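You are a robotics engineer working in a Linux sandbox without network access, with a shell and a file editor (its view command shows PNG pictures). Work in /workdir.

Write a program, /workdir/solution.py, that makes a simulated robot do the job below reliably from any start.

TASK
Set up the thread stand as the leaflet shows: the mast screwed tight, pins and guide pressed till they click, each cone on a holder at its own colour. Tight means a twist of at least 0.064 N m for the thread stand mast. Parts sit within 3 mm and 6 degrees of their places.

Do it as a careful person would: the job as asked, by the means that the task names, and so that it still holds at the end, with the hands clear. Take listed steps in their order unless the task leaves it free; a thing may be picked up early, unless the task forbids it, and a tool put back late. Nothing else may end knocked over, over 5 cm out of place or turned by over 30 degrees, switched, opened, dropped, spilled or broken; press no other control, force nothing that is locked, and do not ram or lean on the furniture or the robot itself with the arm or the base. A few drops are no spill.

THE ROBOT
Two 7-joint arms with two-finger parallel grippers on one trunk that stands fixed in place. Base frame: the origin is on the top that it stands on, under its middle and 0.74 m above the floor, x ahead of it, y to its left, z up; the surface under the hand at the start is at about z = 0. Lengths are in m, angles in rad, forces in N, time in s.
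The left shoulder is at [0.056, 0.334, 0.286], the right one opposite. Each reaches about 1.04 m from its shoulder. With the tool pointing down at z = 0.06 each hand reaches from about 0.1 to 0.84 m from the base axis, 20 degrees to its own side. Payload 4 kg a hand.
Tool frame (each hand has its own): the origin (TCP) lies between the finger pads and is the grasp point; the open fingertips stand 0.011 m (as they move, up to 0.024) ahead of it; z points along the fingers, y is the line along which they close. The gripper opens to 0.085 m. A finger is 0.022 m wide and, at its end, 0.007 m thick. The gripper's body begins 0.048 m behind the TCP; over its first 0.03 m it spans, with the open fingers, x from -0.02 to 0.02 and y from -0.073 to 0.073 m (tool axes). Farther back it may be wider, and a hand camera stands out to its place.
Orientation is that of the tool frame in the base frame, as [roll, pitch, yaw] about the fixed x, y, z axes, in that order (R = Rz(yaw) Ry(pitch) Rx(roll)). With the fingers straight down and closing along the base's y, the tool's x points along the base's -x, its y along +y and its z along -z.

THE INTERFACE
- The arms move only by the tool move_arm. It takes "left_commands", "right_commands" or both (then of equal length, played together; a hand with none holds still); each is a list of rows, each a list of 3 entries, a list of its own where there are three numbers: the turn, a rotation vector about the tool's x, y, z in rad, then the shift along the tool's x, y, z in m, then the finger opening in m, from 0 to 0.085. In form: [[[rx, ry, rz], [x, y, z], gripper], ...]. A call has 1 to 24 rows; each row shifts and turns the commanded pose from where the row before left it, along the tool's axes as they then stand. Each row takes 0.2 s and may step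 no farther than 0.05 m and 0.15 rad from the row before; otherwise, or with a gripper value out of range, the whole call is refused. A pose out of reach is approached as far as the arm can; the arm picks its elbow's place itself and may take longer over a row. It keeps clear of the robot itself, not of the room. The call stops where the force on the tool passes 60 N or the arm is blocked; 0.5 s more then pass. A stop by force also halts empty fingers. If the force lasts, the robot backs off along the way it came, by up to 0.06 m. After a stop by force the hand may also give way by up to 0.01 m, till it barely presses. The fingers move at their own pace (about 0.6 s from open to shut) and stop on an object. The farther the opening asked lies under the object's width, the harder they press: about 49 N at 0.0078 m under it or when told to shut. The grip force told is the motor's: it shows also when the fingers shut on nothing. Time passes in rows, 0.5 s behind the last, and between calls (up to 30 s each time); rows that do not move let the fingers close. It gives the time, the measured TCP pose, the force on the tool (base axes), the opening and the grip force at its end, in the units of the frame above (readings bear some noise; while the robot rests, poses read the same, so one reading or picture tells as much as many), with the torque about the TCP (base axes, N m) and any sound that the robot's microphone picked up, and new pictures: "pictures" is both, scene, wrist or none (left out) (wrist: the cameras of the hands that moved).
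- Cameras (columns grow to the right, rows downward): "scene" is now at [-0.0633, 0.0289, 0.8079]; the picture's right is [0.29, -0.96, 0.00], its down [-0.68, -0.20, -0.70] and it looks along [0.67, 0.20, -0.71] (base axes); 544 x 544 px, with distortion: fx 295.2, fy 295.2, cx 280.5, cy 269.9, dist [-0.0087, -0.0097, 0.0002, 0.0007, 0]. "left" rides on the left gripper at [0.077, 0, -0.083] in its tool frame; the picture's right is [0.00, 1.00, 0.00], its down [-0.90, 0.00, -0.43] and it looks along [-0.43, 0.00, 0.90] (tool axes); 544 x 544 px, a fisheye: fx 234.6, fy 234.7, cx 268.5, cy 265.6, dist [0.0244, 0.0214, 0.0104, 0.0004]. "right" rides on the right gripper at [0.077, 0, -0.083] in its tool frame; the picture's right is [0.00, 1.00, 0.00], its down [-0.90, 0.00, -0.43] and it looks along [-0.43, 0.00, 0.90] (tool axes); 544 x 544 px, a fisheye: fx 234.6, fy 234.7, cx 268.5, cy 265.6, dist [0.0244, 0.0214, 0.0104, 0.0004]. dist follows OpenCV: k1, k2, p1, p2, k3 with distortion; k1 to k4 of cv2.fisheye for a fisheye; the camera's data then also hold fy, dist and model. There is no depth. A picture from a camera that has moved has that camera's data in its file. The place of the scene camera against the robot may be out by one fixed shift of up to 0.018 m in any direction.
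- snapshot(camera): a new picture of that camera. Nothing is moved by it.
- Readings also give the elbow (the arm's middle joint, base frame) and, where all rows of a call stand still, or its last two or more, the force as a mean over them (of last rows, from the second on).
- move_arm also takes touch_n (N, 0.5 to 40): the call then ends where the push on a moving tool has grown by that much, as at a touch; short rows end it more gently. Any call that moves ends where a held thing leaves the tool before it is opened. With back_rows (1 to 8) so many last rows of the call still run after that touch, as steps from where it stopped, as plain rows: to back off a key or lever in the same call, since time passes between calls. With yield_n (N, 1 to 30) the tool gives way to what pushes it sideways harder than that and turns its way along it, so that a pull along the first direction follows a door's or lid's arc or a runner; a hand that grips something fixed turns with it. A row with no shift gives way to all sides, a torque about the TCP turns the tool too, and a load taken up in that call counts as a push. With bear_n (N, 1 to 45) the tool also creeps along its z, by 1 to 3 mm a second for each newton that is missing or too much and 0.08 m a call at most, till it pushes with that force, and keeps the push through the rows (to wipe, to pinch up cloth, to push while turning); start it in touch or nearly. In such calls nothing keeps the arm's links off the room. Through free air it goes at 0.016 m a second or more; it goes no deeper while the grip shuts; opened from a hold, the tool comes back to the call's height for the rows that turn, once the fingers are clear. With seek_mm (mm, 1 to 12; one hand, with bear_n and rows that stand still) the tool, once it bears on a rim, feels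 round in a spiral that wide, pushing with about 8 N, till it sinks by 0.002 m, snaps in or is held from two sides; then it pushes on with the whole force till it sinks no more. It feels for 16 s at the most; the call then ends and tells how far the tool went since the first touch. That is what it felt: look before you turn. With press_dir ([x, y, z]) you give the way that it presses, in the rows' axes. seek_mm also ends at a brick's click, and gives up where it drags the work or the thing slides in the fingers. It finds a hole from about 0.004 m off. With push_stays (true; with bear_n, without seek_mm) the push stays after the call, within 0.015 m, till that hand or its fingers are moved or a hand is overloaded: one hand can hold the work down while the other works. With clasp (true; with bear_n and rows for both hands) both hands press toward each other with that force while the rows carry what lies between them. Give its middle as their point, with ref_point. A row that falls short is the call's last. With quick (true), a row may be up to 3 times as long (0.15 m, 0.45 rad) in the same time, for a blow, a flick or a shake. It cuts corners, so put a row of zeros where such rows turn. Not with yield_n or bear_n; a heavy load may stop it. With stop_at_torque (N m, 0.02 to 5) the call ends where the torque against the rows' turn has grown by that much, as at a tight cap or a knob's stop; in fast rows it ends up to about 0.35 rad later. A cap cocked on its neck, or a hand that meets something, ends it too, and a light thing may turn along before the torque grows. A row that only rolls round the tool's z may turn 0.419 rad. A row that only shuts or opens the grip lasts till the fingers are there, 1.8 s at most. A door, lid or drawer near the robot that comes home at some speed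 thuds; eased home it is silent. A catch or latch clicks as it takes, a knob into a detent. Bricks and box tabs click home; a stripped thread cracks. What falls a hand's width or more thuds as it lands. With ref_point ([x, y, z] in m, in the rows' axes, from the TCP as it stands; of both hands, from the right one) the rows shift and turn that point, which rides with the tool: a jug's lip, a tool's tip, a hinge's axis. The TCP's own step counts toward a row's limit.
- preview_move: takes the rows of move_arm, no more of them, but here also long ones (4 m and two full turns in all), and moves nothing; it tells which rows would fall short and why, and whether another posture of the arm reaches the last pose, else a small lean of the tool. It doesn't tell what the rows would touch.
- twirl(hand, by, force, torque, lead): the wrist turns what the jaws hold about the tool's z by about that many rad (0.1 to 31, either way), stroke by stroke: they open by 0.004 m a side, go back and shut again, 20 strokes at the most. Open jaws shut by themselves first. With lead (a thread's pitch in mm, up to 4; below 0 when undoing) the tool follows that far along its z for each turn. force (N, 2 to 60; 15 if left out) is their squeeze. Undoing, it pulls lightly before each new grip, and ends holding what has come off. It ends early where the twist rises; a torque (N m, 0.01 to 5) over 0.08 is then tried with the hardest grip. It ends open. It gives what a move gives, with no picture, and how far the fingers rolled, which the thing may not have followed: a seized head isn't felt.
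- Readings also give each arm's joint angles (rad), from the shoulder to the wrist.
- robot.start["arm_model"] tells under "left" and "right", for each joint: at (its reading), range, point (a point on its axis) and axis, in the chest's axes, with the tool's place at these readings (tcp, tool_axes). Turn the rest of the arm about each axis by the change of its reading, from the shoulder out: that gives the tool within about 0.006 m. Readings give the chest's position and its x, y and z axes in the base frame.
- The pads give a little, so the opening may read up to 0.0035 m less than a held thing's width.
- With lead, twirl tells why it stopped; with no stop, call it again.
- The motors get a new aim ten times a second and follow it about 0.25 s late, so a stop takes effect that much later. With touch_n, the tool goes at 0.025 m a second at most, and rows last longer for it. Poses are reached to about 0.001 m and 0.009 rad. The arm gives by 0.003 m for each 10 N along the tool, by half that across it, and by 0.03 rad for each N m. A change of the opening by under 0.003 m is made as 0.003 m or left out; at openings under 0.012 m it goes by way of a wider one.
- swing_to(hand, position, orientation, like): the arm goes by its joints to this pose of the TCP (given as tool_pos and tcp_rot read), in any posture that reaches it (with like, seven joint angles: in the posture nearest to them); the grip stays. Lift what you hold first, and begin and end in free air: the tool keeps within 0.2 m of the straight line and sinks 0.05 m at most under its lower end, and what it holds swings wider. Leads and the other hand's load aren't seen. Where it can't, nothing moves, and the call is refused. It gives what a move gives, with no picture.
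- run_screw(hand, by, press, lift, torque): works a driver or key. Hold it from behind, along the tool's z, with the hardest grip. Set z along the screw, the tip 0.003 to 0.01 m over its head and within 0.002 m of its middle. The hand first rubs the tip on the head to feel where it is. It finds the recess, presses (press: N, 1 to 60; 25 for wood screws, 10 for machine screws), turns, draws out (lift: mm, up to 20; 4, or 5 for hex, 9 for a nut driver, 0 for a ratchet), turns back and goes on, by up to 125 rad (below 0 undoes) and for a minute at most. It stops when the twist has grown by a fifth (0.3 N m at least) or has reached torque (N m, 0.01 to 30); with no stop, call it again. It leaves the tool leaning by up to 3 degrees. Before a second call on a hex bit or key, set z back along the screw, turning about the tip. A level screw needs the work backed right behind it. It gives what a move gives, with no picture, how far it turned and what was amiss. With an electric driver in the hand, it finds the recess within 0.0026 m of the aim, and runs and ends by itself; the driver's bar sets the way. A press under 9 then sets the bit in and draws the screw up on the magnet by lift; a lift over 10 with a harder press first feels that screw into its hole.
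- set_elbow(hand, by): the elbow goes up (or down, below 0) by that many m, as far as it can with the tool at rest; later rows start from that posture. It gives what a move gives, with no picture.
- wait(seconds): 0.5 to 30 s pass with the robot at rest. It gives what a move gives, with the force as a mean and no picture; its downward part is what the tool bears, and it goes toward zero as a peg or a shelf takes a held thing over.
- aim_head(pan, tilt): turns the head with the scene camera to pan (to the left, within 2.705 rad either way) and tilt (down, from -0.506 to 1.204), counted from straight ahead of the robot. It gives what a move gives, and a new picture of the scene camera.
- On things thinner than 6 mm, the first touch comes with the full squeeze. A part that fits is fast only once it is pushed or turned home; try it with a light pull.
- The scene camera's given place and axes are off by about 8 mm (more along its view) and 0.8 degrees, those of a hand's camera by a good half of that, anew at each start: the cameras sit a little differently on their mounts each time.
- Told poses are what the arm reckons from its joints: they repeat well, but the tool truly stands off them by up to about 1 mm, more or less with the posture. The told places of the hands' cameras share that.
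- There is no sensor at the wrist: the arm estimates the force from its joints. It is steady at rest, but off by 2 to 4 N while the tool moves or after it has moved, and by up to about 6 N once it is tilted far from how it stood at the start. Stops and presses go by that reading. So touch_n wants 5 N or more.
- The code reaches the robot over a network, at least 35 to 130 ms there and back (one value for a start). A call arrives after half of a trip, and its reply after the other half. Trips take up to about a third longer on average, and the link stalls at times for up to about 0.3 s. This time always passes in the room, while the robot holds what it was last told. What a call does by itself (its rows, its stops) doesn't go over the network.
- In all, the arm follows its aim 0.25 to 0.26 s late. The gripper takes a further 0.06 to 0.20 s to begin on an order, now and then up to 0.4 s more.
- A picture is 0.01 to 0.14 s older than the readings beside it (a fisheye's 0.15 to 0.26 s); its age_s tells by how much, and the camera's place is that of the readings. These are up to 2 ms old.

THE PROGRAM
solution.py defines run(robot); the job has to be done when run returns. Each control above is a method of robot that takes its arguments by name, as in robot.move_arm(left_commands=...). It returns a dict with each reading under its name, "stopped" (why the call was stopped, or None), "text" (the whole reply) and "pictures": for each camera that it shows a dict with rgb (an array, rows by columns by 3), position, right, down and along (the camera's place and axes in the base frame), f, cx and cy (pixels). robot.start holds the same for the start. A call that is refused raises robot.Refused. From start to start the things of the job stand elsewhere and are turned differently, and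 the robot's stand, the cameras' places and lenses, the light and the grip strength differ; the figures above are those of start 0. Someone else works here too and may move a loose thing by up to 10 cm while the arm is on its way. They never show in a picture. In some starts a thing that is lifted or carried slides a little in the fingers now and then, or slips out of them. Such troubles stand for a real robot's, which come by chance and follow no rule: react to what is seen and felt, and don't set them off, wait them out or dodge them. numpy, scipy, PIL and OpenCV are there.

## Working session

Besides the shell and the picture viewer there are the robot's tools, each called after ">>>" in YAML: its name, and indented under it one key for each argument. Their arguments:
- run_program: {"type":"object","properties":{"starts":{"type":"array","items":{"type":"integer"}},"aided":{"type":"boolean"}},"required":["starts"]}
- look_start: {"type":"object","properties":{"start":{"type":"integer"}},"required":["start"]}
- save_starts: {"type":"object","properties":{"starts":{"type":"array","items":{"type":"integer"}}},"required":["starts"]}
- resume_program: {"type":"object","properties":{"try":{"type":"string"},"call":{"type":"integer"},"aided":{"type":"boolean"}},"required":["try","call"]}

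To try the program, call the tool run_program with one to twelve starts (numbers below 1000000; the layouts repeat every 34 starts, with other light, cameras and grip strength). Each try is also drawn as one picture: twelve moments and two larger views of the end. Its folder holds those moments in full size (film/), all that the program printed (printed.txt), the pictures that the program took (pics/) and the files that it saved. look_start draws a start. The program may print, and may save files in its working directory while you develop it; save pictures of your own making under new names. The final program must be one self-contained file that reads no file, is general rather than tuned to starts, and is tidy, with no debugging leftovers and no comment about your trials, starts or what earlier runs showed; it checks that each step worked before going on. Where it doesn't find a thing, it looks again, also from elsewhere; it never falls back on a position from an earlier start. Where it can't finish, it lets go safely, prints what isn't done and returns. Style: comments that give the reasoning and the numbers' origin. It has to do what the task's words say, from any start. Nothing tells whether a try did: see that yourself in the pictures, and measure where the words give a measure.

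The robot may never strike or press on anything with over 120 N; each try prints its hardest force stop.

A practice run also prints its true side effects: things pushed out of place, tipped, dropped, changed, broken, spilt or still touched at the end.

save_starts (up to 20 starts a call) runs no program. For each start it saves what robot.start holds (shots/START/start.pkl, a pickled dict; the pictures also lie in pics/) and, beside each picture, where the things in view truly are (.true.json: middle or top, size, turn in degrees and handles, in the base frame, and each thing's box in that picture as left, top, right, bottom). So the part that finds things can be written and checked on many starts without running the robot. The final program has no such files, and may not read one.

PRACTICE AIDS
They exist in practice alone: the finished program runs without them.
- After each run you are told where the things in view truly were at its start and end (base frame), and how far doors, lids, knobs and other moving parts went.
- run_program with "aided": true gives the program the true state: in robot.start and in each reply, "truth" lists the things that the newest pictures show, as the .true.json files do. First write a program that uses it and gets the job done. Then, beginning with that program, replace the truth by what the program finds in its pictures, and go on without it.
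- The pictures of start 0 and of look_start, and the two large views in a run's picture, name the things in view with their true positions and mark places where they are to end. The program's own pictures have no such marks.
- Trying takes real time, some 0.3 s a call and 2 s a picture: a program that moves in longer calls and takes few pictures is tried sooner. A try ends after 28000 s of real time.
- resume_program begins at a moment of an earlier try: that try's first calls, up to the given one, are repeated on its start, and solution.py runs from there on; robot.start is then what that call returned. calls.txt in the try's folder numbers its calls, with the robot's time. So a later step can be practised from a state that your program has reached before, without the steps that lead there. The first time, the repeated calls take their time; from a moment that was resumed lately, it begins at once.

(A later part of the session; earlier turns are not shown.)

```bash
cd /workdir/dev && cat src/10_base.py src/20_parts.py
```

```text
import heapq
import itertools
from contextlib import suppress
from dataclasses import dataclass, replace
from functools import cache, cached_property, partial

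import cv2
import numpy as np
from scipy.spatial.transform import Rotation

# ----------------------------------------------------------------------------------------------
# Small geometry
# ----------------------------------------------------------------------------------------------
UP = np.array([0.0, 0.0, 1.0])
rad = np.radians


def length(v):
    return np.linalg.norm(v, axis=-1)


def unit(v):
    v = np.asarray(v, float)
    return v / np.maximum(length(v), 1e-12)[..., None]


def turn(vector):
    return Rotation.from_rotvec(vector).as_matrix()


def turn_vector(matrix):
    return Rotation.from_matrix(matrix).as_rotvec()


def about(axis, angle):
    return turn(np.multiply.outer(angle, axis))


def heading(angle):
    return np.stack([np.cos(angle), np.sin(angle), np.zeros_like(angle)], -1)


def angle_between(a, b):
    return np.arccos(np.clip((unit(a) * unit(b)).sum(-1), -1, 1))


def across(axis):
    """Two unit vectors at right angles to axis and to each other."""
    a = unit(np.cross([0, 1, 0] if abs(axis[1]) < 0.8 else [1, 0, 0], axis))
    return a, np.cross(axis, a)


def circle(axis, count):
    """Unit vectors evenly round axis."""
    a, b = across(axis)
    t = np.arange(count) * 2 * np.pi / count
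    return np.outer(np.cos(t), a) + np.outer(np.sin(t), b)


def shortest_turn(a, b):
    """The least rotation that takes direction a to direction b."""
    return turn(unit(np.cross(a, b)) * angle_between(a, b))


def at_height(point, z):
    return np.array([point[0], point[1], z])


@dataclass(frozen=True)
class Pose:
    """A tool pose, or a batch of them: the place p and the axes R (in columns)."""
    p: np.ndarray
    R: np.ndarray

    def __getitem__(self, i):
        return Pose(self.p[i], self.R[i])

    def __len__(self):
        return len(self.p)

    def __bool__(self):
        return True

    def shifted(self, by):
        return Pose(self.p + by, self.R)

    def thinned(self, step):
        """Every step-th of a batch, ending with its last."""
        return self[(len(self) - 1) % step::step]

    def local(self, points):
        return (points - self.p[..., None, :]) @ self.R

    def world(self, points):
        return points @ np.swapaxes(self.R, -1, -2) + self.p[..., None, :]


def batch(poses):
    return Pose(np.array([q.p for q in poses]), np.array([q.R for q in poses]))


def apart(a, b):
    """The distance and the angle between two poses."""
    return length(a.p - b.p), length(turn_vector(np.swapaxes(a.R, -1, -2) @ b.R))


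def pointing_down(place, azimuth):
    """Fingers straight down, the hand's camera looking toward azimuth."""
    return Pose(np.asarray(place, float), about(UP, azimuth) @ np.diag([-1.0, 1.0, -1.0]))


class Trouble(Exception):
    """A step did not work out. Its caller looks again and has another go."""


# ----------------------------------------------------------------------------------------------
# The kit. Every part is a body of revolution. Sizes were measured in close pictures and by touch.
# ----------------------------------------------------------------------------------------------
COLOURS = ("blue", "red", "yellow")   # the order of the rings, anticlockwise round the foot
BOARD_TOP, FOOT_TOP = 0.009, 0.021
BOARD_HALF = np.array([0.300, 0.165])
FOOT_RADIUS, RING_CIRCLE = 0.088, 0.052


class Kind:
    """A shape. Its outline runs from below round the outside to the top, as (radius, height) in mm
    with the look of the stretch that ends there. key is the look, height and radius of the patch by which
    it is spotted; lying is the tilt at which it lies on its side; wire is a thin ring round it."""

    def __init__(self, name, outline, key=None, lying=None, wire=None):
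        self.name, self.outline, self.key, self.lying, self.wire = name, outline, key, lying, wire
        self.corners = np.array([c[:2] for c in outline]) / 1000
        self.looks = np.array([c[2] for c in outline[1:]])
        self.along = np.diff(self.corners, axis=0)
        self.normal = unit(self.along[:, ::-1] * [1, -1])
        self.offset = (self.normal * self.corners[:-1]).sum(1)
        self.radius, self.height = self.corners.max(0)
        rings = [c + s * d for c, d in zip(self.corners, self.along)
                 for s in np.linspace(0, 1, int(length(d) / 0.007) + 2)[:-1]]
        rings += [(wire[0] + out, wire[1]) for out in (-0.028, -0.014, 0, 0.008)] if wire else []
        self.surface = np.concatenate([h * UP + r * circle(UP, int(r / 0.001) + 3) for r, h in rings])
        dense = np.linspace(self.corners[:-1], self.corners[1:], 200).reshape(-1, 2)
        self.levels = np.arange(0, self.height, 0.001)   # and the outer radius at each of them
        self.radii = np.array([dense[np.abs(dense[:, 1] - h) < 0.0006, 0].max() for h in self.levels])

    @cached_property
    def on_its_side(self):
        """How it looks when it lies: steel then mirrors the ceiling, over most of its width."""
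        steel = np.r_[self.looks == "steel", False] | np.r_[False, self.looks == "steel"]
        return Kind(self.name, [(r * (0.8 if narrow else 1), h, *("shine" if x == "steel" else x for x in look))
                                for (r, h, *look), narrow in zip(self.outline, steel)])

    def resting_height(self, tilt):
        """How high its middle is over what it rests on."""
        return ((self.corners - [0, self.height / 2]) @ [np.sin(tilt), -np.cos(tilt)]).max()


MAST = Kind("mast", [(0, 0), (11.7, 0, "steel"), (11.7, 16.5, "steel"), (4.8, 16.5, "shine"), (4.8, 121, "steel"),
                     (10.7, 121, "black"), (10.7, 150.7, "black"), (5, 150.7, "dark"), (2.8, 150.7, "shine"),
                     (2.8, 159.5, "steel"), (0, 160, "shine")], key=("black", 0.136, 0.011), lying=90)
PIN = Kind("pin", [(0, 0), (3.5, 0, "shine"), (4, 1.2, "steel"), (4, 83.8, "steel"), (3.5, 84.6, "steel"),
                   (0, 85, "shine")], key=("shine", 0.0425, 0.004), lying=90)
COLLAR = Kind("collar", [(10.6, 0), (11, 16.3, "wood"), (5, 16.3, "wood"), (5, 0, "wood")])
COLLARED = Kind("pin in its collar", [(10.6, 0), (11, 16.3, "wood"), (4, 16.3, "wood"), (4, 85, "steel"), (0, 85, "top")],
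                key=("wood", 0.012, 0.011))
HOLDER = Kind("holder", [(4.2, 0), (23, 0, "white"), (24, 2.5, "white"), (24, 3.5, "white"), (11.8, 3.5, "white"),
                         (11.8, 15, "white"), (7.6, 36.3, "white"), (4.1, 36.3, "top"), (4.2, 0, "hole")],
              key=("white", 0.010, 0.020), lying=116)
GUIDE = Kind("guide", [(0, 0), (8.7, 0, "black"), (8.7, 18, "black"), (0, 18, "dark")], key=("black", 0.003, 0.009),
             wire=(0.0516, 0.003))
CONES = {c: Kind(c + " cone", [(14, 0), (22.3, 0, "grey"), (22.3, 4, "grey"), (23.8, 5, c), (18, 66, c),
                               (16.8, 68.5, c), (13, 69, c), (12.2, 78, "grey"), (4.85, 78, "grey"), (14, 0, "black")],
                 key=(c, 0.035, 0.022), lying=95) for c in COLOURS}
BOSSES = {c: Kind(c + " boss", [(30.65, 0), (25.2, 0, c), (11.7, 0, "grey"), (11.9, 10.4, c), (4.2, 10.4, c),
                                (4.2, 0, "black"), (0, 0, "black")]) for c in COLOURS}


@dataclass(frozen=True)
class Handling:
    seat: float      # height of the part's lower end when it is home
    entry: float     # height of the top of what it goes on or into
    caught: float    # once its lower end is below this, it is on or in
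    grips: tuple     # where along the part the pads begin: the usual place, then others for when it lies
    put_down: tuple  # the tilts, in degrees, at which it may be let go on the board, the best first


# Let go at 45 degrees, a pin topples a known way, and a holder rocks upright on its wide flange.
HANDLING = {MAST: Handling(0.025, 0.037, 0.0335, (0.123, 0.112, 0.075, 0.035), (0, 90)),
            PIN: Handling(0.0203, 0.0314, 0.028, (0.055, 0.045, 0.030), (90, 45)),
            HOLDER: Handling(0.031, 0.1055, 0.0995, (0.007, 0.011, 0.017, -0.010), (0, 20, 45, 116)),
            GUIDE: Handling(0.1755, 0.185, 0.181, (0.0065,), (0,)),
            **{k: Handling(0.035, 0.1055, 0.0995, (0.045, 0.026, 0.008), (0, 18, 95)) for k in CONES.values()}}


@dataclass(frozen=True, eq=False)
class Part:
    """A part somewhere: the middle of its lower end, and its axis."""
    kind: Kind
    base: np.ndarray
    axis: np.ndarray

    def at(self, height):
        return self.base + np.multiply.outer(height, self.axis)

    @property
    def middle(self):
        return self.at(self.kind.height / 2)

    @property
    def tilt(self):
        return angle_between(self.axis, UP)

    @property
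    def lies(self):
        return self.tilt > rad(55)

    @cached_property
    def shape(self):
        return self.kind.on_its_side if self.lies else self.kind

    def moved(self, shift, rotation=np.eye(3), pivot=0.0):
        return Part(self.kind, pivot + rotation @ (self.base - pivot) + shift, rotation @ self.axis)

    def held_in(self, tool):
        return Part(self.kind, tool.R.T @ (self.base - tool.p), tool.R.T @ self.axis)

    def carried_by(self, tool):
        return self.moved(tool.p, tool.R)

    def hits(self, origin, rays):
        """For each ray, how far it goes till it meets the part (or infinity), and what look it meets."""
        k, o = self.shape, origin - self.base
        oz, dz = o @ self.axis, (rays @ self.axis)[:, None]
        oo, od, dd = o @ o - oz ** 2, (rays @ o)[:, None] - oz * dz, 1 - dz ** 2
        # Each stretch of the outline lies on the cone a * radius + b * height = offset.
        (a, b), rest = k.normal.T, k.offset - k.normal[:, 1] * oz
        square, half, fixed = a * a * dd - (b * dz) ** 2, a * a * od + rest * b * dz, a * a * oo - rest ** 2
        root = np.sqrt(np.maximum(half ** 2 - square * fixed, 0))
        t = (np.multiply.outer([-1, 1], root) - half) / np.where(np.abs(square) < 1e-12, 1e-12, square)
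        r = np.sqrt(np.maximum(oo + 2 * od * t + dd * t * t, 0)) - k.corners[:-1, 0]
        h = oz + dz * t - k.corners[:-1, 1]
        share = (r * k.along[:, 0] + h * k.along[:, 1]) / (k.along ** 2).sum(1)
        t = np.where((t > 0) & (share >= 0) & (share <= 1) & (np.abs(a * r + b * h) < 1e-6), t, np.inf).min(0)
        return t.min(1), k.looks[t.argmin(1)]

    def lines(self, origin, step):
        """Points, step apart, on all that may show as an edge from origin, and the lines' directions."""
        k, points, directions = self.shape, [], []
        for r, h in k.corners[k.corners[:, 0] > 0]:
            out = circle(self.axis, int(np.clip(2 * np.pi * r / step, 10, 80)))
            points.append(self.at(h) + r * out)
            directions.append(np.cross(self.axis, out))
        oz = (origin - self.base) @ self.axis
        toward = origin - self.at(oz)
        for (r, h), (dr, dh), (a, b), offset in zip(k.corners, k.along, k.normal, k.offset):
            if abs(offset - b * oz) < abs(a) * length(toward):   # else this stretch has no silhouette
                grazing = np.arccos((offset - b * oz) / (a * length(toward)))
                count = min(40, int(np.hypot(dr, dh) / step))
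                s = (np.arange(count) + 0.5) / max(count, 1)
                for out in about(self.axis, np.array([-grazing, grazing])) @ unit(toward):
                    points.append(self.at(h + s * dh) + np.outer(r + s * dr, out))
                    directions.append(np.tile(unit(dr * out + dh * self.axis), (count, 1)))
        return np.concatenate(points), np.concatenate(directions)

    @cached_property
    def surface(self):
        return self.base + self.kind.surface @ [*across(self.axis), self.axis]


def posed(kind, middle, tilt, toward):
    """A part with its middle there, and its top tilted toward that side."""
    axis = UP * np.cos(tilt) + unit(at_height(toward, 0)) * np.sin(tilt)
    return Part(kind, middle - axis * kind.height / 2, axis)


@dataclass(frozen=True)
class Foot:
    """The middle of the foot's top, and the direction from there to the blue ring."""
    centre: np.ndarray
    yaw: float

    def ring(self, colour):
        return self.centre + RING_CIRCLE * heading(self.yaw + COLOURS.index(colour) * 2 * np.pi / 3)

    @property
    def bosses(self):
        return [Part(BOSSES[c], self.ring(c), UP) for c in COLOURS]

    @classmethod
    def of(cls, bosses):
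        centre = np.mean([b.base for b in bosses], 0)
        out = bosses[0].base - centre
        return cls(centre, np.arctan2(out[1], out[0]))
```

```bash
cd /workdir/dev && cat src/25_see.py
```

```text
# ----------------------------------------------------------------------------------------------
# Pictures
# ----------------------------------------------------------------------------------------------
PLATE_GREY = 78.0   # each camera's colours are scaled so that the foot's plate reads this grey


def ramp(x, zero, one):
    return np.clip((x - zero) / (one - zero), 0, 1)


def likeness(look, rgb):
    """0 to 1: how much these colours are like that look. Steel mirrors its surroundings and has none."""
    r, g, b = np.moveaxis(rgb + 4, -1, 0)
    warm, sunny = (r - g) / (r + g), (g - b) / (g + b)
    darkest, brightest = np.minimum(np.minimum(r, g), b), np.maximum(np.maximum(r, g), b)
    match look:
        case "red":
            return ramp(warm - np.maximum(sunny, 0), 0.05, 0.18)
        case "yellow":
            return ramp(sunny - np.maximum(warm, 0), 0.09, 0.22)
        case "blue":
            return ramp((b - r) / (b + r), 0.07, 0.20) * ramp(-sunny, 0.02, 0.10)
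        case "wood":
            return ramp(warm, 0.04, 0.12) * ramp(sunny, 0.06, 0.14)
        case "green":
            return ramp(-warm, 0.02, 0.045) * ramp(sunny, 0.0, 0.02) * ramp(brightest, 170, 150)
        case "white":
            return ramp(darkest, 110, 160) * ramp(darkest / brightest, 0.68, 0.82)
        case "shine":
            return ramp(darkest, 90, 190) * ramp(darkest / brightest, 0.60, 0.80)
        case "black":
            return ramp(brightest, 85, 50)
        case "dark":
            return ramp(brightest, 125, 100) * ramp(darkest / brightest, 0.88, 0.93)
    return np.zeros_like(r)


LOOKS_KNOWN = COLOURS + ("wood", "white", "shine", "black", "dark")


class Eye:
    """What is learnt about one camera: how it sits (shift, then turn, in its own axes) and its tint."""

    def __init__(self):
        self.mount, self.gain = np.zeros(6), np.ones(3)


class View:
    def __init__(self, picture, eye, tool=None, opening=None):
        self.eye, self.tool, self.opening = eye, tool, opening
        self.rgb = cv2.GaussianBlur(np.asarray(picture["rgb"], np.float32), (0, 0), 0.6)
        axes = Rotation.from_matrix(np.column_stack([picture[k] for k in ("right", "down", "along")]))
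        self.told = Pose(np.asarray(picture["position"], float), axes.as_matrix())
        self.focal = np.array([picture["f"], picture.get("fy", picture["f"])])
        self.centre = np.array([picture["cx"], picture["cy"]])
        self.bend, self.fisheye = picture.get("dist", np.zeros(5)), picture.get("model") == "fisheye"

    @property
    def camera(self):
        return Pose(self.told.p + self.told.R @ self.eye.mount[:3], self.told.R @ turn(self.eye.mount[3:]))

    def pixels(self, points):
        camera = self.camera
        q = (points - camera.p) @ camera.R
        out = np.hypot(q[..., 0], q[..., 1]) + 1e-12
        angle = np.arctan2(out, q[..., 2])
        t, terms = (angle, self.bend[:4]) if self.fisheye else (np.tan(np.minimum(angle, 1.1)), self.bend[:2])
        t = t * np.polyval([*terms[::-1], 1], t * t)
        return q[..., :2] * (t / out)[..., None] * self.focal + self.centre

    def colours(self, points):
        """The colours at an array of rows by columns of points."""
        return cv2.remap(self.rgb, self.pixels(points).astype(np.float32), None, cv2.INTER_LINEAR) * self.eye.gain

    def sees(self, points):
        """Which points are in the picture and not behind the hand."""
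        uv = self.pixels(points)
        seen = ((uv > 3) & (uv < np.array(self.rgb.shape[1::-1]) - 4)).all(-1)
        if self.fisheye:
            seen &= length(uv - self.centre) < 262   # the lens fills a circle of about 275 px
        if self.tool is not None:
            origin = (self.camera.p - self.tool.p) @ self.tool.R
            low = seen & (uv[..., 1] > self.centre[1] - 20)   # the hand shows in the lower half only
            way = np.ascontiguousarray(((points[low] - self.camera.p) @ self.tool.R + 1e-12).T)
            a, b = np.moveaxis((hand_boxes(self.opening)[:7] - origin)[..., None] / way, 1, 0)
            enter, leave = np.minimum(a, b).max(1), np.maximum(a, b).min(1)
            seen[low] = ~((enter < leave) & (enter < 1) & (leave > 0)).any(0)
        return seen


# ----------------------------------------------------------------------------------------------
# Fitting shapes to the edges in pictures
# ----------------------------------------------------------------------------------------------
@dataclass
class Edges:
    """Points on the expected edges; the way across each; and where along that way it was found."""
    points: np.ndarray
    ways: np.ndarray
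    pixel: np.ndarray    # a pixel's size at the point
    miss: np.ndarray     # in pixels
    trust: np.ndarray    # 0 to 1
    plain: np.ndarray    # the edge should show against any background
    right: np.ndarray    # it was found, and with the colours that it should have

    def weights(self, reach):
        return self.trust / (1 + (self.miss / (0.25 * reach + 0.1)) ** 2) / self.pixel ** 2


def first_hits(parts, origin, points):
    rays = unit(points - origin)
    far, look = np.full(len(rays), np.inf), np.full(len(rays), "", "U6")
    for part in parts:
        to = part.middle - origin
        near = np.flatnonzero(length(np.cross(rays, to)) < np.hypot(part.kind.radius, part.kind.height / 2))
        t, met = part.hits(origin, rays[near])
        first = t < far[near]
        far[near[first]], look[near[first]] = t[first], met[first]
    return far, look


def find_edges(view, parts, others, reach):
    """Work out which edges of the parts the view should show, and seek each within reach pixels."""
    origin, focal = view.camera.p, view.focal[0]
    lines = [part.lines(origin, 2.5 * length(part.middle - origin) / focal) for part in parts]
    solid = sum(len(p) for p, _ in lines)
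    for part in parts:
        if part.kind.wire:
            out = circle(part.axis, 90)
            lines.append((part.at(part.kind.wire[1]) + part.kind.wire[0] * out, np.cross(part.axis, out)))
    points, directions = (np.concatenate(x) for x in zip(*lines))
    wire = np.arange(len(points)) >= solid
    far, ways = length(points - origin), unit(np.cross(directions, points - origin))
    pixel = np.maximum(far / focal, 0.0005)   # the outlines are no truer than that
    pixel[wire] = np.maximum(pixel, 0.0007 + 0.6 * pixel)[wire]   # two steps must lead off the 2.6 mm wire
    step = ways * pixel[:, None]
    # A line is an edge if nothing is in front of it and the looks on its two sides differ.
    shown = first_hits([*parts, *others], origin, points)[0] > far - 0.001
    shown[shown] = view.sees(points[shown] - 2 * step[shown]) & view.sees(points[shown] + 2 * step[shown])
    look_a, look_b = np.full((2, len(points)), "", "U6")
    look_a[shown], look_b[shown] = (first_hits([*parts, *others], origin, (points + s * step)[shown])[1]
                                    for s in (-0.4, 0.4))
    shown &= wire | (look_a != look_b)
    points, ways, pixel, step, wire, look_a, look_b = (
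        x[shown] for x in (points, ways, pixel, step, wire, look_a, look_b))

    def borders(*looks):
        return np.isin(look_a, looks) | np.isin(look_b, looks)

    # Steel takes on the colour of what it adjoins, and a top face differs from its sides only in shade.
    plain = wire | borders("shine") | borders(*LOOKS_KNOWN) & ~borders("steel", "top")
    if not len(points):
        return Edges(points, ways, pixel, pixel, pixel, plain, plain)

    s = np.arange(-reach - 2.5, reach + 2.6, 0.5)
    rgb = view.colours(points[:, None] + s[:, None] * step[:, None])
    s, before, after = s[4:-4], rgb[:, :-8], rgb[:, 8:]   # the colours 2 px to each side
    strength = length(rgb[:, 6:-2] - rgb[:, 2:-6])
    strength[wire] = np.maximum(rgb[:, 3:-5] + rgb[:, 5:-3] - before - after, 0)[wire].mean(-1)
    fitting = np.where((wire | ~plain)[:, None], 1.0, 0 * strength)
    for look in set(LOOKS_KNOWN) & {*look_a, *look_b}:
        side = ((look_a == look) * 1.0 - (look_b == look)) * ~wire
        like = likeness(look, rgb[side != 0])
        fitting[side != 0] = np.maximum(fitting[side != 0], side[side != 0, None] * (like[:, :-8] - like[:, 8:]))
    peak = (strength[:, 1:-1] >= strength[:, :-2]) & (strength[:, 1:-1] > strength[:, 2:])
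    # Hues hold in any light. White, black and shine fade in the hand's shadow, so they count for less.
    fitting = ramp(fitting, 0.1, 0.5)
    least = np.where(borders(*COLOURS, "wood") & plain, 0, 0.4)[:, None]
    trust = peak * (ramp(strength, 6, 24) * np.maximum(fitting * np.where(plain, 1, 0.6)[:, None], least))[:, 1:-1]
    best = (trust * strength[:, 1:-1] ** 0.3 / (1 + (s[1:-1] / (reach + 1)) ** 2)).argmax(1)
    rows = np.arange(len(best))
    low, top, high = (strength[rows, best + i] for i in range(3))
    miss = s[best + 1] + 0.25 * np.clip((high - low) / np.maximum(2 * top - low - high, 1e-6), -1, 1)
    trust = trust[rows, best]
    return Edges(points, ways, pixel, miss, trust, plain, plain & (np.minimum(trust, fitting[rows, best + 1]) > 0.3))


@dataclass
class Fit:
    parts: list
    share: float        # of the plain edges, how many were found where they should be
    count: int          # how many plain edges were in view
    support: float      # of all edges, how many showed at all where they should be

    @property
    def part(self):
        return self.parts[0]


def fit(parts, views, shift, tip, others=(), reaches=(6, 4, 2.5, 1.5, 1.5), axes=np.eye(3), pivot=None):
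    """Move the parts as one body onto their edges. shift and tip tell how far they may well be off,
    along and about the axes."""
    pivot = np.mean([p.middle for p in parts], 0) if pivot is None else pivot
    frame = np.kron(np.eye(2), axes)
    stiffness = frame @ np.diag(np.r_[shift * np.ones(3), tip * np.ones(3)] ** -2.0) @ frame.T
    gone = np.zeros(6)
    for reach in reaches:
        found = [find_edges(view, parts, others, reach) for view in views]
        slopes = np.concatenate([np.c_[e.ways, np.cross(e.points - pivot, e.ways)] for e in found])
        miss, pixel, trust, plain, right = (np.concatenate([getattr(e, k) for e in found])
                                            for k in ("miss", "pixel", "trust", "plain", "right"))
        change = np.zeros(6)
        noise = 0.04 * max(trust.sum(), 10)   # errors are mostly shared: 0.2 px, however many the points
        for _ in range(4):
            left = miss - slopes @ change / pixel
            weighted = slopes.T * trust / (1 + (left / (0.25 * reach + 0.1)) ** 2) / pixel ** 2 / noise
            change = np.linalg.solve(weighted @ slopes + stiffness, weighted @ (miss * pixel) - stiffness @ gone)
        parts = [p.moved(change[:3], turn(change[3:]), pivot) for p in parts]
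        pivot, gone = pivot + change[:3], gone + change
    near = np.abs(left) < 0.9
    return Fit(parts, (near & right).sum() / max(plain.sum(), 1), plain.sum(), (near & (trust > 0.15)).sum() / max(len(near), 1))


FIXED = 1e-5


def fit_foot(foot, views, others=(), reaches=(6, 4, 2.5, 1.5), off=0.01):
    found = fit(foot.bosses, views, (off, off, FIXED), (FIXED, FIXED, 0.2), others, reaches)
    return Foot.of(found.parts), found


def calibrate(feet, views):
    """Find how a hand's camera sits, from its views of the foot (feet: a guess for each view).
    Returns the foot and the share of its edges that agree."""
    eye = views[0].eye
    # First each view by itself, so that the edges are told apart while the mount is still unknown.
    each = [fit(f.bosses, [v], 0.02, 0.1, reaches=(10, 8, 6, 4, 2.5, 1.5)).parts for f, v in zip(feet, views)]
    found = [find_edges(v, parts, (), 1.5) for v, parts in zip(views, each)]
    foot = Foot.of(each[0])
    foot = replace(foot, centre=at_height(foot.centre, FOOT_TOP))
    # The mount is said to be off by about 5 mm and half a degree, and more along the view.
    stiffness = np.diag(np.array([1, 1, 1, 0.006, 0.006, 0.010, 0.015, 0.015, 0.015]) ** -2.0)
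    for round_ in range(8):
        normal, pull, good = stiffness.copy(), -stiffness @ np.r_[0, 0, 0, eye.mount], []
        for i, view in enumerate(views):
            camera = view.camera
            if round_ == 0:
                e, alone = found[i], Foot.of(each[i])
                tipped = shortest_turn(each[i][0].axis, UP)
                meant = foot.centre + (e.points - alone.centre) @ (about(UP, foot.yaw - alone.yaw) @ tipped).T
                miss, weights = e.miss * e.pixel + ((e.points - meant) * e.ways).sum(1), e.weights(1.5)
            else:
                reach = max(1.5, 5 - round_)
                e = find_edges(view, foot.bosses, (), reach)
                miss, weights = e.miss * e.pixel, e.weights(reach)
            slopes = np.c_[e.ways[:, :2], np.cross(e.points - foot.centre, e.ways)[:, 2],
                           -e.ways @ camera.R, -np.cross(e.points - camera.p, e.ways) @ camera.R]
            normal += slopes.T * weights @ slopes
            pull += slopes.T * weights @ miss
            good.append(np.mean((np.abs(e.miss) < 1.5) & (e.trust > 0.3)) if len(miss) else 0)
        change = np.linalg.solve(normal, pull)
        foot = Foot(foot.centre + [*change[:2], 0], foot.yaw + change[2])
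        eye.mount = eye.mount + change[3:]
    return foot, min(good)


def balance(foot, views):
    """Set the camera's gain by the bare plate between the rings."""
    spots = np.array([foot.centre + r * heading(foot.yaw + rad(a + 120 * k))
                      for k in range(3) for a in (52, 60, 68) for r in (0.05, 0.06, 0.07)])
    grey = np.concatenate([v.colours(spots[None])[0, v.sees(spots)] for v in views])
    views[0].eye.gain = views[0].eye.gain * PLATE_GREY / np.median(grey, 0)


# ----------------------------------------------------------------------------------------------
# Searching
# ----------------------------------------------------------------------------------------------
def grid(centre, half, cell, z):
    s = np.arange(-round(half / cell), round(half / cell) + 1) * cell
    x, y = np.meshgrid(centre[0] + s, centre[1] + s)
    return np.stack([x, y, np.full_like(x, z)], -1)


def thin_lines(rgb):
    """0 to 1: how clearly each cell of a grid lies on a thin white line."""
    return ramp(cv2.morphologyEx(np.float32(rgb.min(-1)), cv2.MORPH_TOPHAT, np.ones((5, 5))), 8, 30)


def overhead(views, points, measure):
    """A measure of the colours at points, as a mean over the views that see them; and where any view does."""
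    seen = np.array([v.sees(points) for v in views])
    like = np.array([measure(v.colours(points)) for v in views])
    return ((like * seen).sum(0) / np.maximum(seen.sum(0), 1)).astype(np.float32), seen.any(0)


def spot_foot(view, near, half):
    """Where three rings of the right colours and size lie round a dull plate: (score, foot)."""
    cell = 0.003
    points = grid(near, half, cell, FOOT_TOP)
    rgb = view.colours(points) + 10
    r, g, b = np.moveaxis(rgb / rgb.sum(-1, keepdims=True), -1, 0) * view.sees(points)
    tints = {"blue": b - (r + g) / 2, "red": r - g - np.abs(g - b) / 2, "yellow": g - b - np.abs(r - g) / 2}
    # A ring is more tinted than the plate just inside and just outside it.
    radius = length(grid((0, 0), 0.042, cell, 0))
    on, inside, outside = (np.float32((radius > a) & (radius < b))
                           for a, b in ((0.024, 0.032), (0.016, 0.022), (0.034, 0.040)))
    ringness = {}
    for colour, tint in tints.items():
        a, b, c = (cv2.filter2D(np.float32(tint), -1, k / k.sum()) for k in (on, inside, outside))
        ringness[colour] = cv2.dilate(np.maximum(2 * a - b - c, 0) * ramp(a - c, 0, 0.01), np.ones((3, 3)))
    best = (0, None)
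    for yaw in rad(np.arange(0, 360, 5.0)):
        shifts = [np.round(Foot(0, yaw).ring(c)[1::-1] / cell).astype(int) for c in COLOURS]
        score = np.prod([np.roll(ringness[c], -s, (0, 1)) for c, s in zip(COLOURS, shifts)], 0)
        if score.max() ** (1 / 3) > best[0]:
            best = (score.max() ** (1 / 3), Foot(points.reshape(-1, 3)[score.argmax()], yaw))
    return best


@dataclass(frozen=True)
class Board:
    """The board's middle, and its axes: along it, and across it toward the leaflet."""
    centre: np.ndarray
    along: np.ndarray
    toward_leaflet: np.ndarray

    def local(self, points):
        return (points - self.centre) @ np.column_stack([self.along, self.toward_leaflet])

    def outside(self, points):
        """How far the points are beyond the board's edge (below 0 on the board)."""
        return (np.abs(self.local(points)) - BOARD_HALF).max(-1)


def spot_board(views, near):
    """The green rectangle, and what share of it was seen green."""
    cell = 0.005
    points = grid(near, 0.55, cell, BOARD_TOP)
    green, seen = overhead(views, points, partial(likeness, "green"))
    votes = np.float32((cv2.blur(green, (3, 3)) - 0.3) * seen)
    size = np.round(2 * (BOARD_HALF - 0.008) / cell).astype(int)   # less its wooden frame
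    middle, best = (len(votes) - 1) / 2, (-np.inf, None)
    for degrees in range(180):
        into = cv2.getRotationMatrix2D((middle, middle), degrees, 1)
        score = cv2.blur(cv2.warpAffine(votes, into, votes.shape), size.tolist(), borderType=cv2.BORDER_CONSTANT)
        _, top, _, at = cv2.minMaxLoc(score)
        if top > best[0]:
            centre = points[0, 0] + cell * np.r_[cv2.invertAffineTransform(into) @ [*at, 1], 0]
            best = (top, Board(centre, heading(rad(degrees)), heading(rad(degrees + 90))))
    return best[1], best[0] + 0.3


def peaks(score, apart):
    """The cells that score best within so many cells, and not too badly."""
    return (score == cv2.dilate(score, np.ones((2 * int(apart) + 1,) * 2))) & (score > 0.12)


def patches(kind, views, near, half, z):
    """Where there is a patch of the kind's look and size, or its wire ring: (clearness, point) for each."""
    look, _, radius = kind.key
    cell = 0.002 if kind.wire else 0.004
    points = grid(near, half, cell, z)
    if kind.wire:
        thin, seen = overhead(views, points, thin_lines)
        ring = np.float32(np.abs(length(grid((0, 0), kind.wire[0] + cell, cell, 0)) - kind.wire[0]) < cell)
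        score = cv2.filter2D(thin, -1, ring / ring.sum()) - cv2.blur(thin, ring.shape)
    else:
        like, seen = overhead(views, points, partial(likeness, look))
        score = cv2.GaussianBlur(like, (0, 0), 0.5 * radius / cell) - cv2.GaussianBlur(like, (0, 0), 1.6 * radius / cell)
    found = peaks(score, radius / cell) & seen
    return list(zip(score[found], points[found]))


def bars(views, near, half, z):
    """Where there is a bright bar like a lying pin: (clearness, part) for each."""
    cell = 0.002
    points = grid(near, half, cell, z)
    bright, _ = overhead(views, points, lambda rgb: thin_lines(rgb) * np.sqrt(likeness("shine", rgb)))
    axes, spots, scores = heading(rad(np.arange(0, 180, 5.0))), grid((0, 0), 0.056, cell, 0), []
    for axis in axes:
        along, beside = np.abs(spots @ axis), np.abs(spots @ np.cross(UP, axis))
        bar = np.float32((along < PIN.height / 2) & (beside < 0.003))
        around = np.float32((along < 0.054) & (beside < 0.010) & ((along > 0.046) | (beside > 0.006)))
        beyond = around * (beside < 0.003)   # a longer line is no pin
        scores.append(cv2.filter2D(bright, -1, bar / bar.sum() - around / around.sum() - 0.3 * beyond / beyond.sum()))
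    score, which = np.max(scores, 0), np.argmax(scores, 0)
    found = peaks(score, 10) & (score > 0.25)
    return [(s, Part(PIN, point - axis * PIN.height / 2, axis))
            for s, point, axis in zip(score[found], points[found], axes[which[found]])]


def stances(kind, point, tilts, views):
    """The ways in which a part may rest with its key patch about at point, the likeliest first."""
    look, height, radius = kind.key
    axes = []
    for tilt in rad(tilts):
        count = 1 + int(16 * np.sin(tilt))
        axes += list(about(heading(np.arange(count) * 2 * np.pi / count), tilt) @ UP)
    if kind.wire:
        return [Part(kind, point - height * axis, axis) for axis in axes]
    shifts, scored = grid((0, 0), 0.016, 0.004, 0).reshape(-1, 3), []
    screen = grid((0, 0), 2.5 * radius, radius / 3.5, 0).reshape(-1, 3)
    for axis in axes:
        part = Part(kind, point - height * axis, axis)
        agreement = -length(shifts)
        for view in views:   # count where the key look shows as it should, less where it doesn't
            origin = view.camera.p
            points = point + screen @ shortest_turn(UP, origin - point).T
            points = shifts[:, None] + points[first_hits([part], origin, points)[1] == look]
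            if points.size:
                agreement = agreement + (2 * likeness(look, view.colours(points)) - 1) @ view.sees(points[len(shifts) // 2])
        scored.append((agreement.max(), part.moved(shifts[agreement.argmax()])))
    return [part for _, part in sorted(scored, key=lambda s: (s[1].tilt > 0, -s[0]))]


def refit(part, views, others=(), reaches=(6, 4, 2.5, 1.5, 1.5), off=0.006):
    """Fit a part that rests somewhere. If it comes out standing or lying on a level, that pins it down."""
    kind = part.kind
    if kind is COLLARED:
        return fit([Part(kind, at_height(part.base, BOARD_TOP), UP)], views, (off, off, FIXED), FIXED, others, reaches)
    free = fit([part], views, off, 0.2, others, reaches, pivot=part.at(kind.key[1]))
    part = free.part
    tilt = rad(kind.lying) if kind.lying and part.lies else 0.0
    level = min((0.0, BOARD_TOP, FOOT_TOP), key=lambda z: abs(z + kind.resting_height(tilt) - part.middle[2]))
    middle = at_height(part.middle, level + kind.resting_height(tilt))
    if abs(part.tilt - tilt) < rad(7) and length(middle - part.middle) < 0.005:
        resting = fit([posed(kind, middle, tilt, part.axis)], views, (off, off, FIXED), (FIXED, FIXED, 0.1), others, (4, 2.5, 1.5))
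        if resting.support > free.support - 0.06:
            return resting
    return free


def believed(found):
    return found.count >= 30 and found.share >= (0.55 if found.count > 200 else 0.65)


def search(kind, views, near, half, known, wanted, allowed, level=BOARD_TOP / 2):
    """Parts of that kind within half of near, other than the known ones, that rest about on that level:
    upright, tipped over an edge, or lying."""
    if kind is PIN:
        groups = [[(score, part.middle, part) for score, part in bars(views, near, half, level + PIN.radius)]]
    else:
        poses = [((0,) if kind is COLLARED else (0, 17), kind.key[1])]
        poses += [((kind.lying,), 0.9 * kind.key[2])] if kind.lying else []
        poses += [((35, 60), kind.key[1] / 2 + kind.key[2] / 2)] if level > BOARD_TOP else []   # propped on something
        groups = [[(*spot, tilts) for spot in patches(kind, views, near, half, level + height)] for tilts, height in poses]
    found, clearest = [], [sorted((s for s in spots if allowed(s[1])), key=lambda s: -s[0])[:9 + 5 * wanted] for spots in groups]
    for _, point, hint in itertools.chain(*clearest):
        parts = [*known, *found]
        seeing = sorted((v for v in views if v.sees(point[None])[0]), key=lambda v: length(v.camera.p - point))
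        if len(found) == wanted or not seeing or any(length(p.surface - point).min() < 0.6 * kind.key[2] for p in parts):
            continue
        seeing = [v for v in seeing if v.eye is seeing[0].eye][:3]   # the two arms disagree by up to 3 mm
        best = None
        for guess in [hint] if kind is PIN else stances(kind, point, hint, seeing)[:4]:
            rough = fit([guess], seeing, (0.01, 0.01, 0.004), (0.08, 0.08, 0.3), parts, (10, 7, 5))
            tried = refit(rough.part, seeing, parts)
            best = tried if best is None or tried.share > best.share else best
            if tried.share > 0.75 or best.share < 0.2:
                break
        if believed(best) and all(length(p.middle - best.part.middle) > 0.015 for p in parts if p.kind is kind):
            found.append(best.part)
    return found


def track(load, view):
    """A held part as the view shows it. It may have slid down in the fingers, or swung about the pads."""
    pads, squeeze = view.tool.p + 0.008 * view.tool.R[:, 2], view.tool.R[:, 1]
    slides = unit(UP - squeeze * squeeze[2])
    options = dict(axes=np.column_stack([np.cross(squeeze, slides), squeeze, slides]), pivot=pads)

    def tried(slide, swing, reaches):
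        guess = load.moved(-slide * slides, about(squeeze, swing), pads)
        found = fit([guess], [view], (0.0008, 0.0006, 0.002), (0.008, 0.04 if swing else 0.008, 0.008),
                    reaches=reaches, **options)
        return found.support - 0.05 * (slide != 0) - 0.12 * (swing != 0), found   # the simplest story wins a tie

    score, best = tried(0, 0, (4, 2.5, 1.5))
    if score < 0.75:
        guesses = list(itertools.product(np.arange(-1, 8) * 0.0035, np.arange(-5, 6) * 0.075))
        guesses.sort(key=lambda guess: -tried(*guess, (3,))[0])
        score, best = max([(score, best), *(tried(*guess, (4, 2.5, 1.5)) for guess in guesses[:8])], key=lambda s: s[0])
    return best
```

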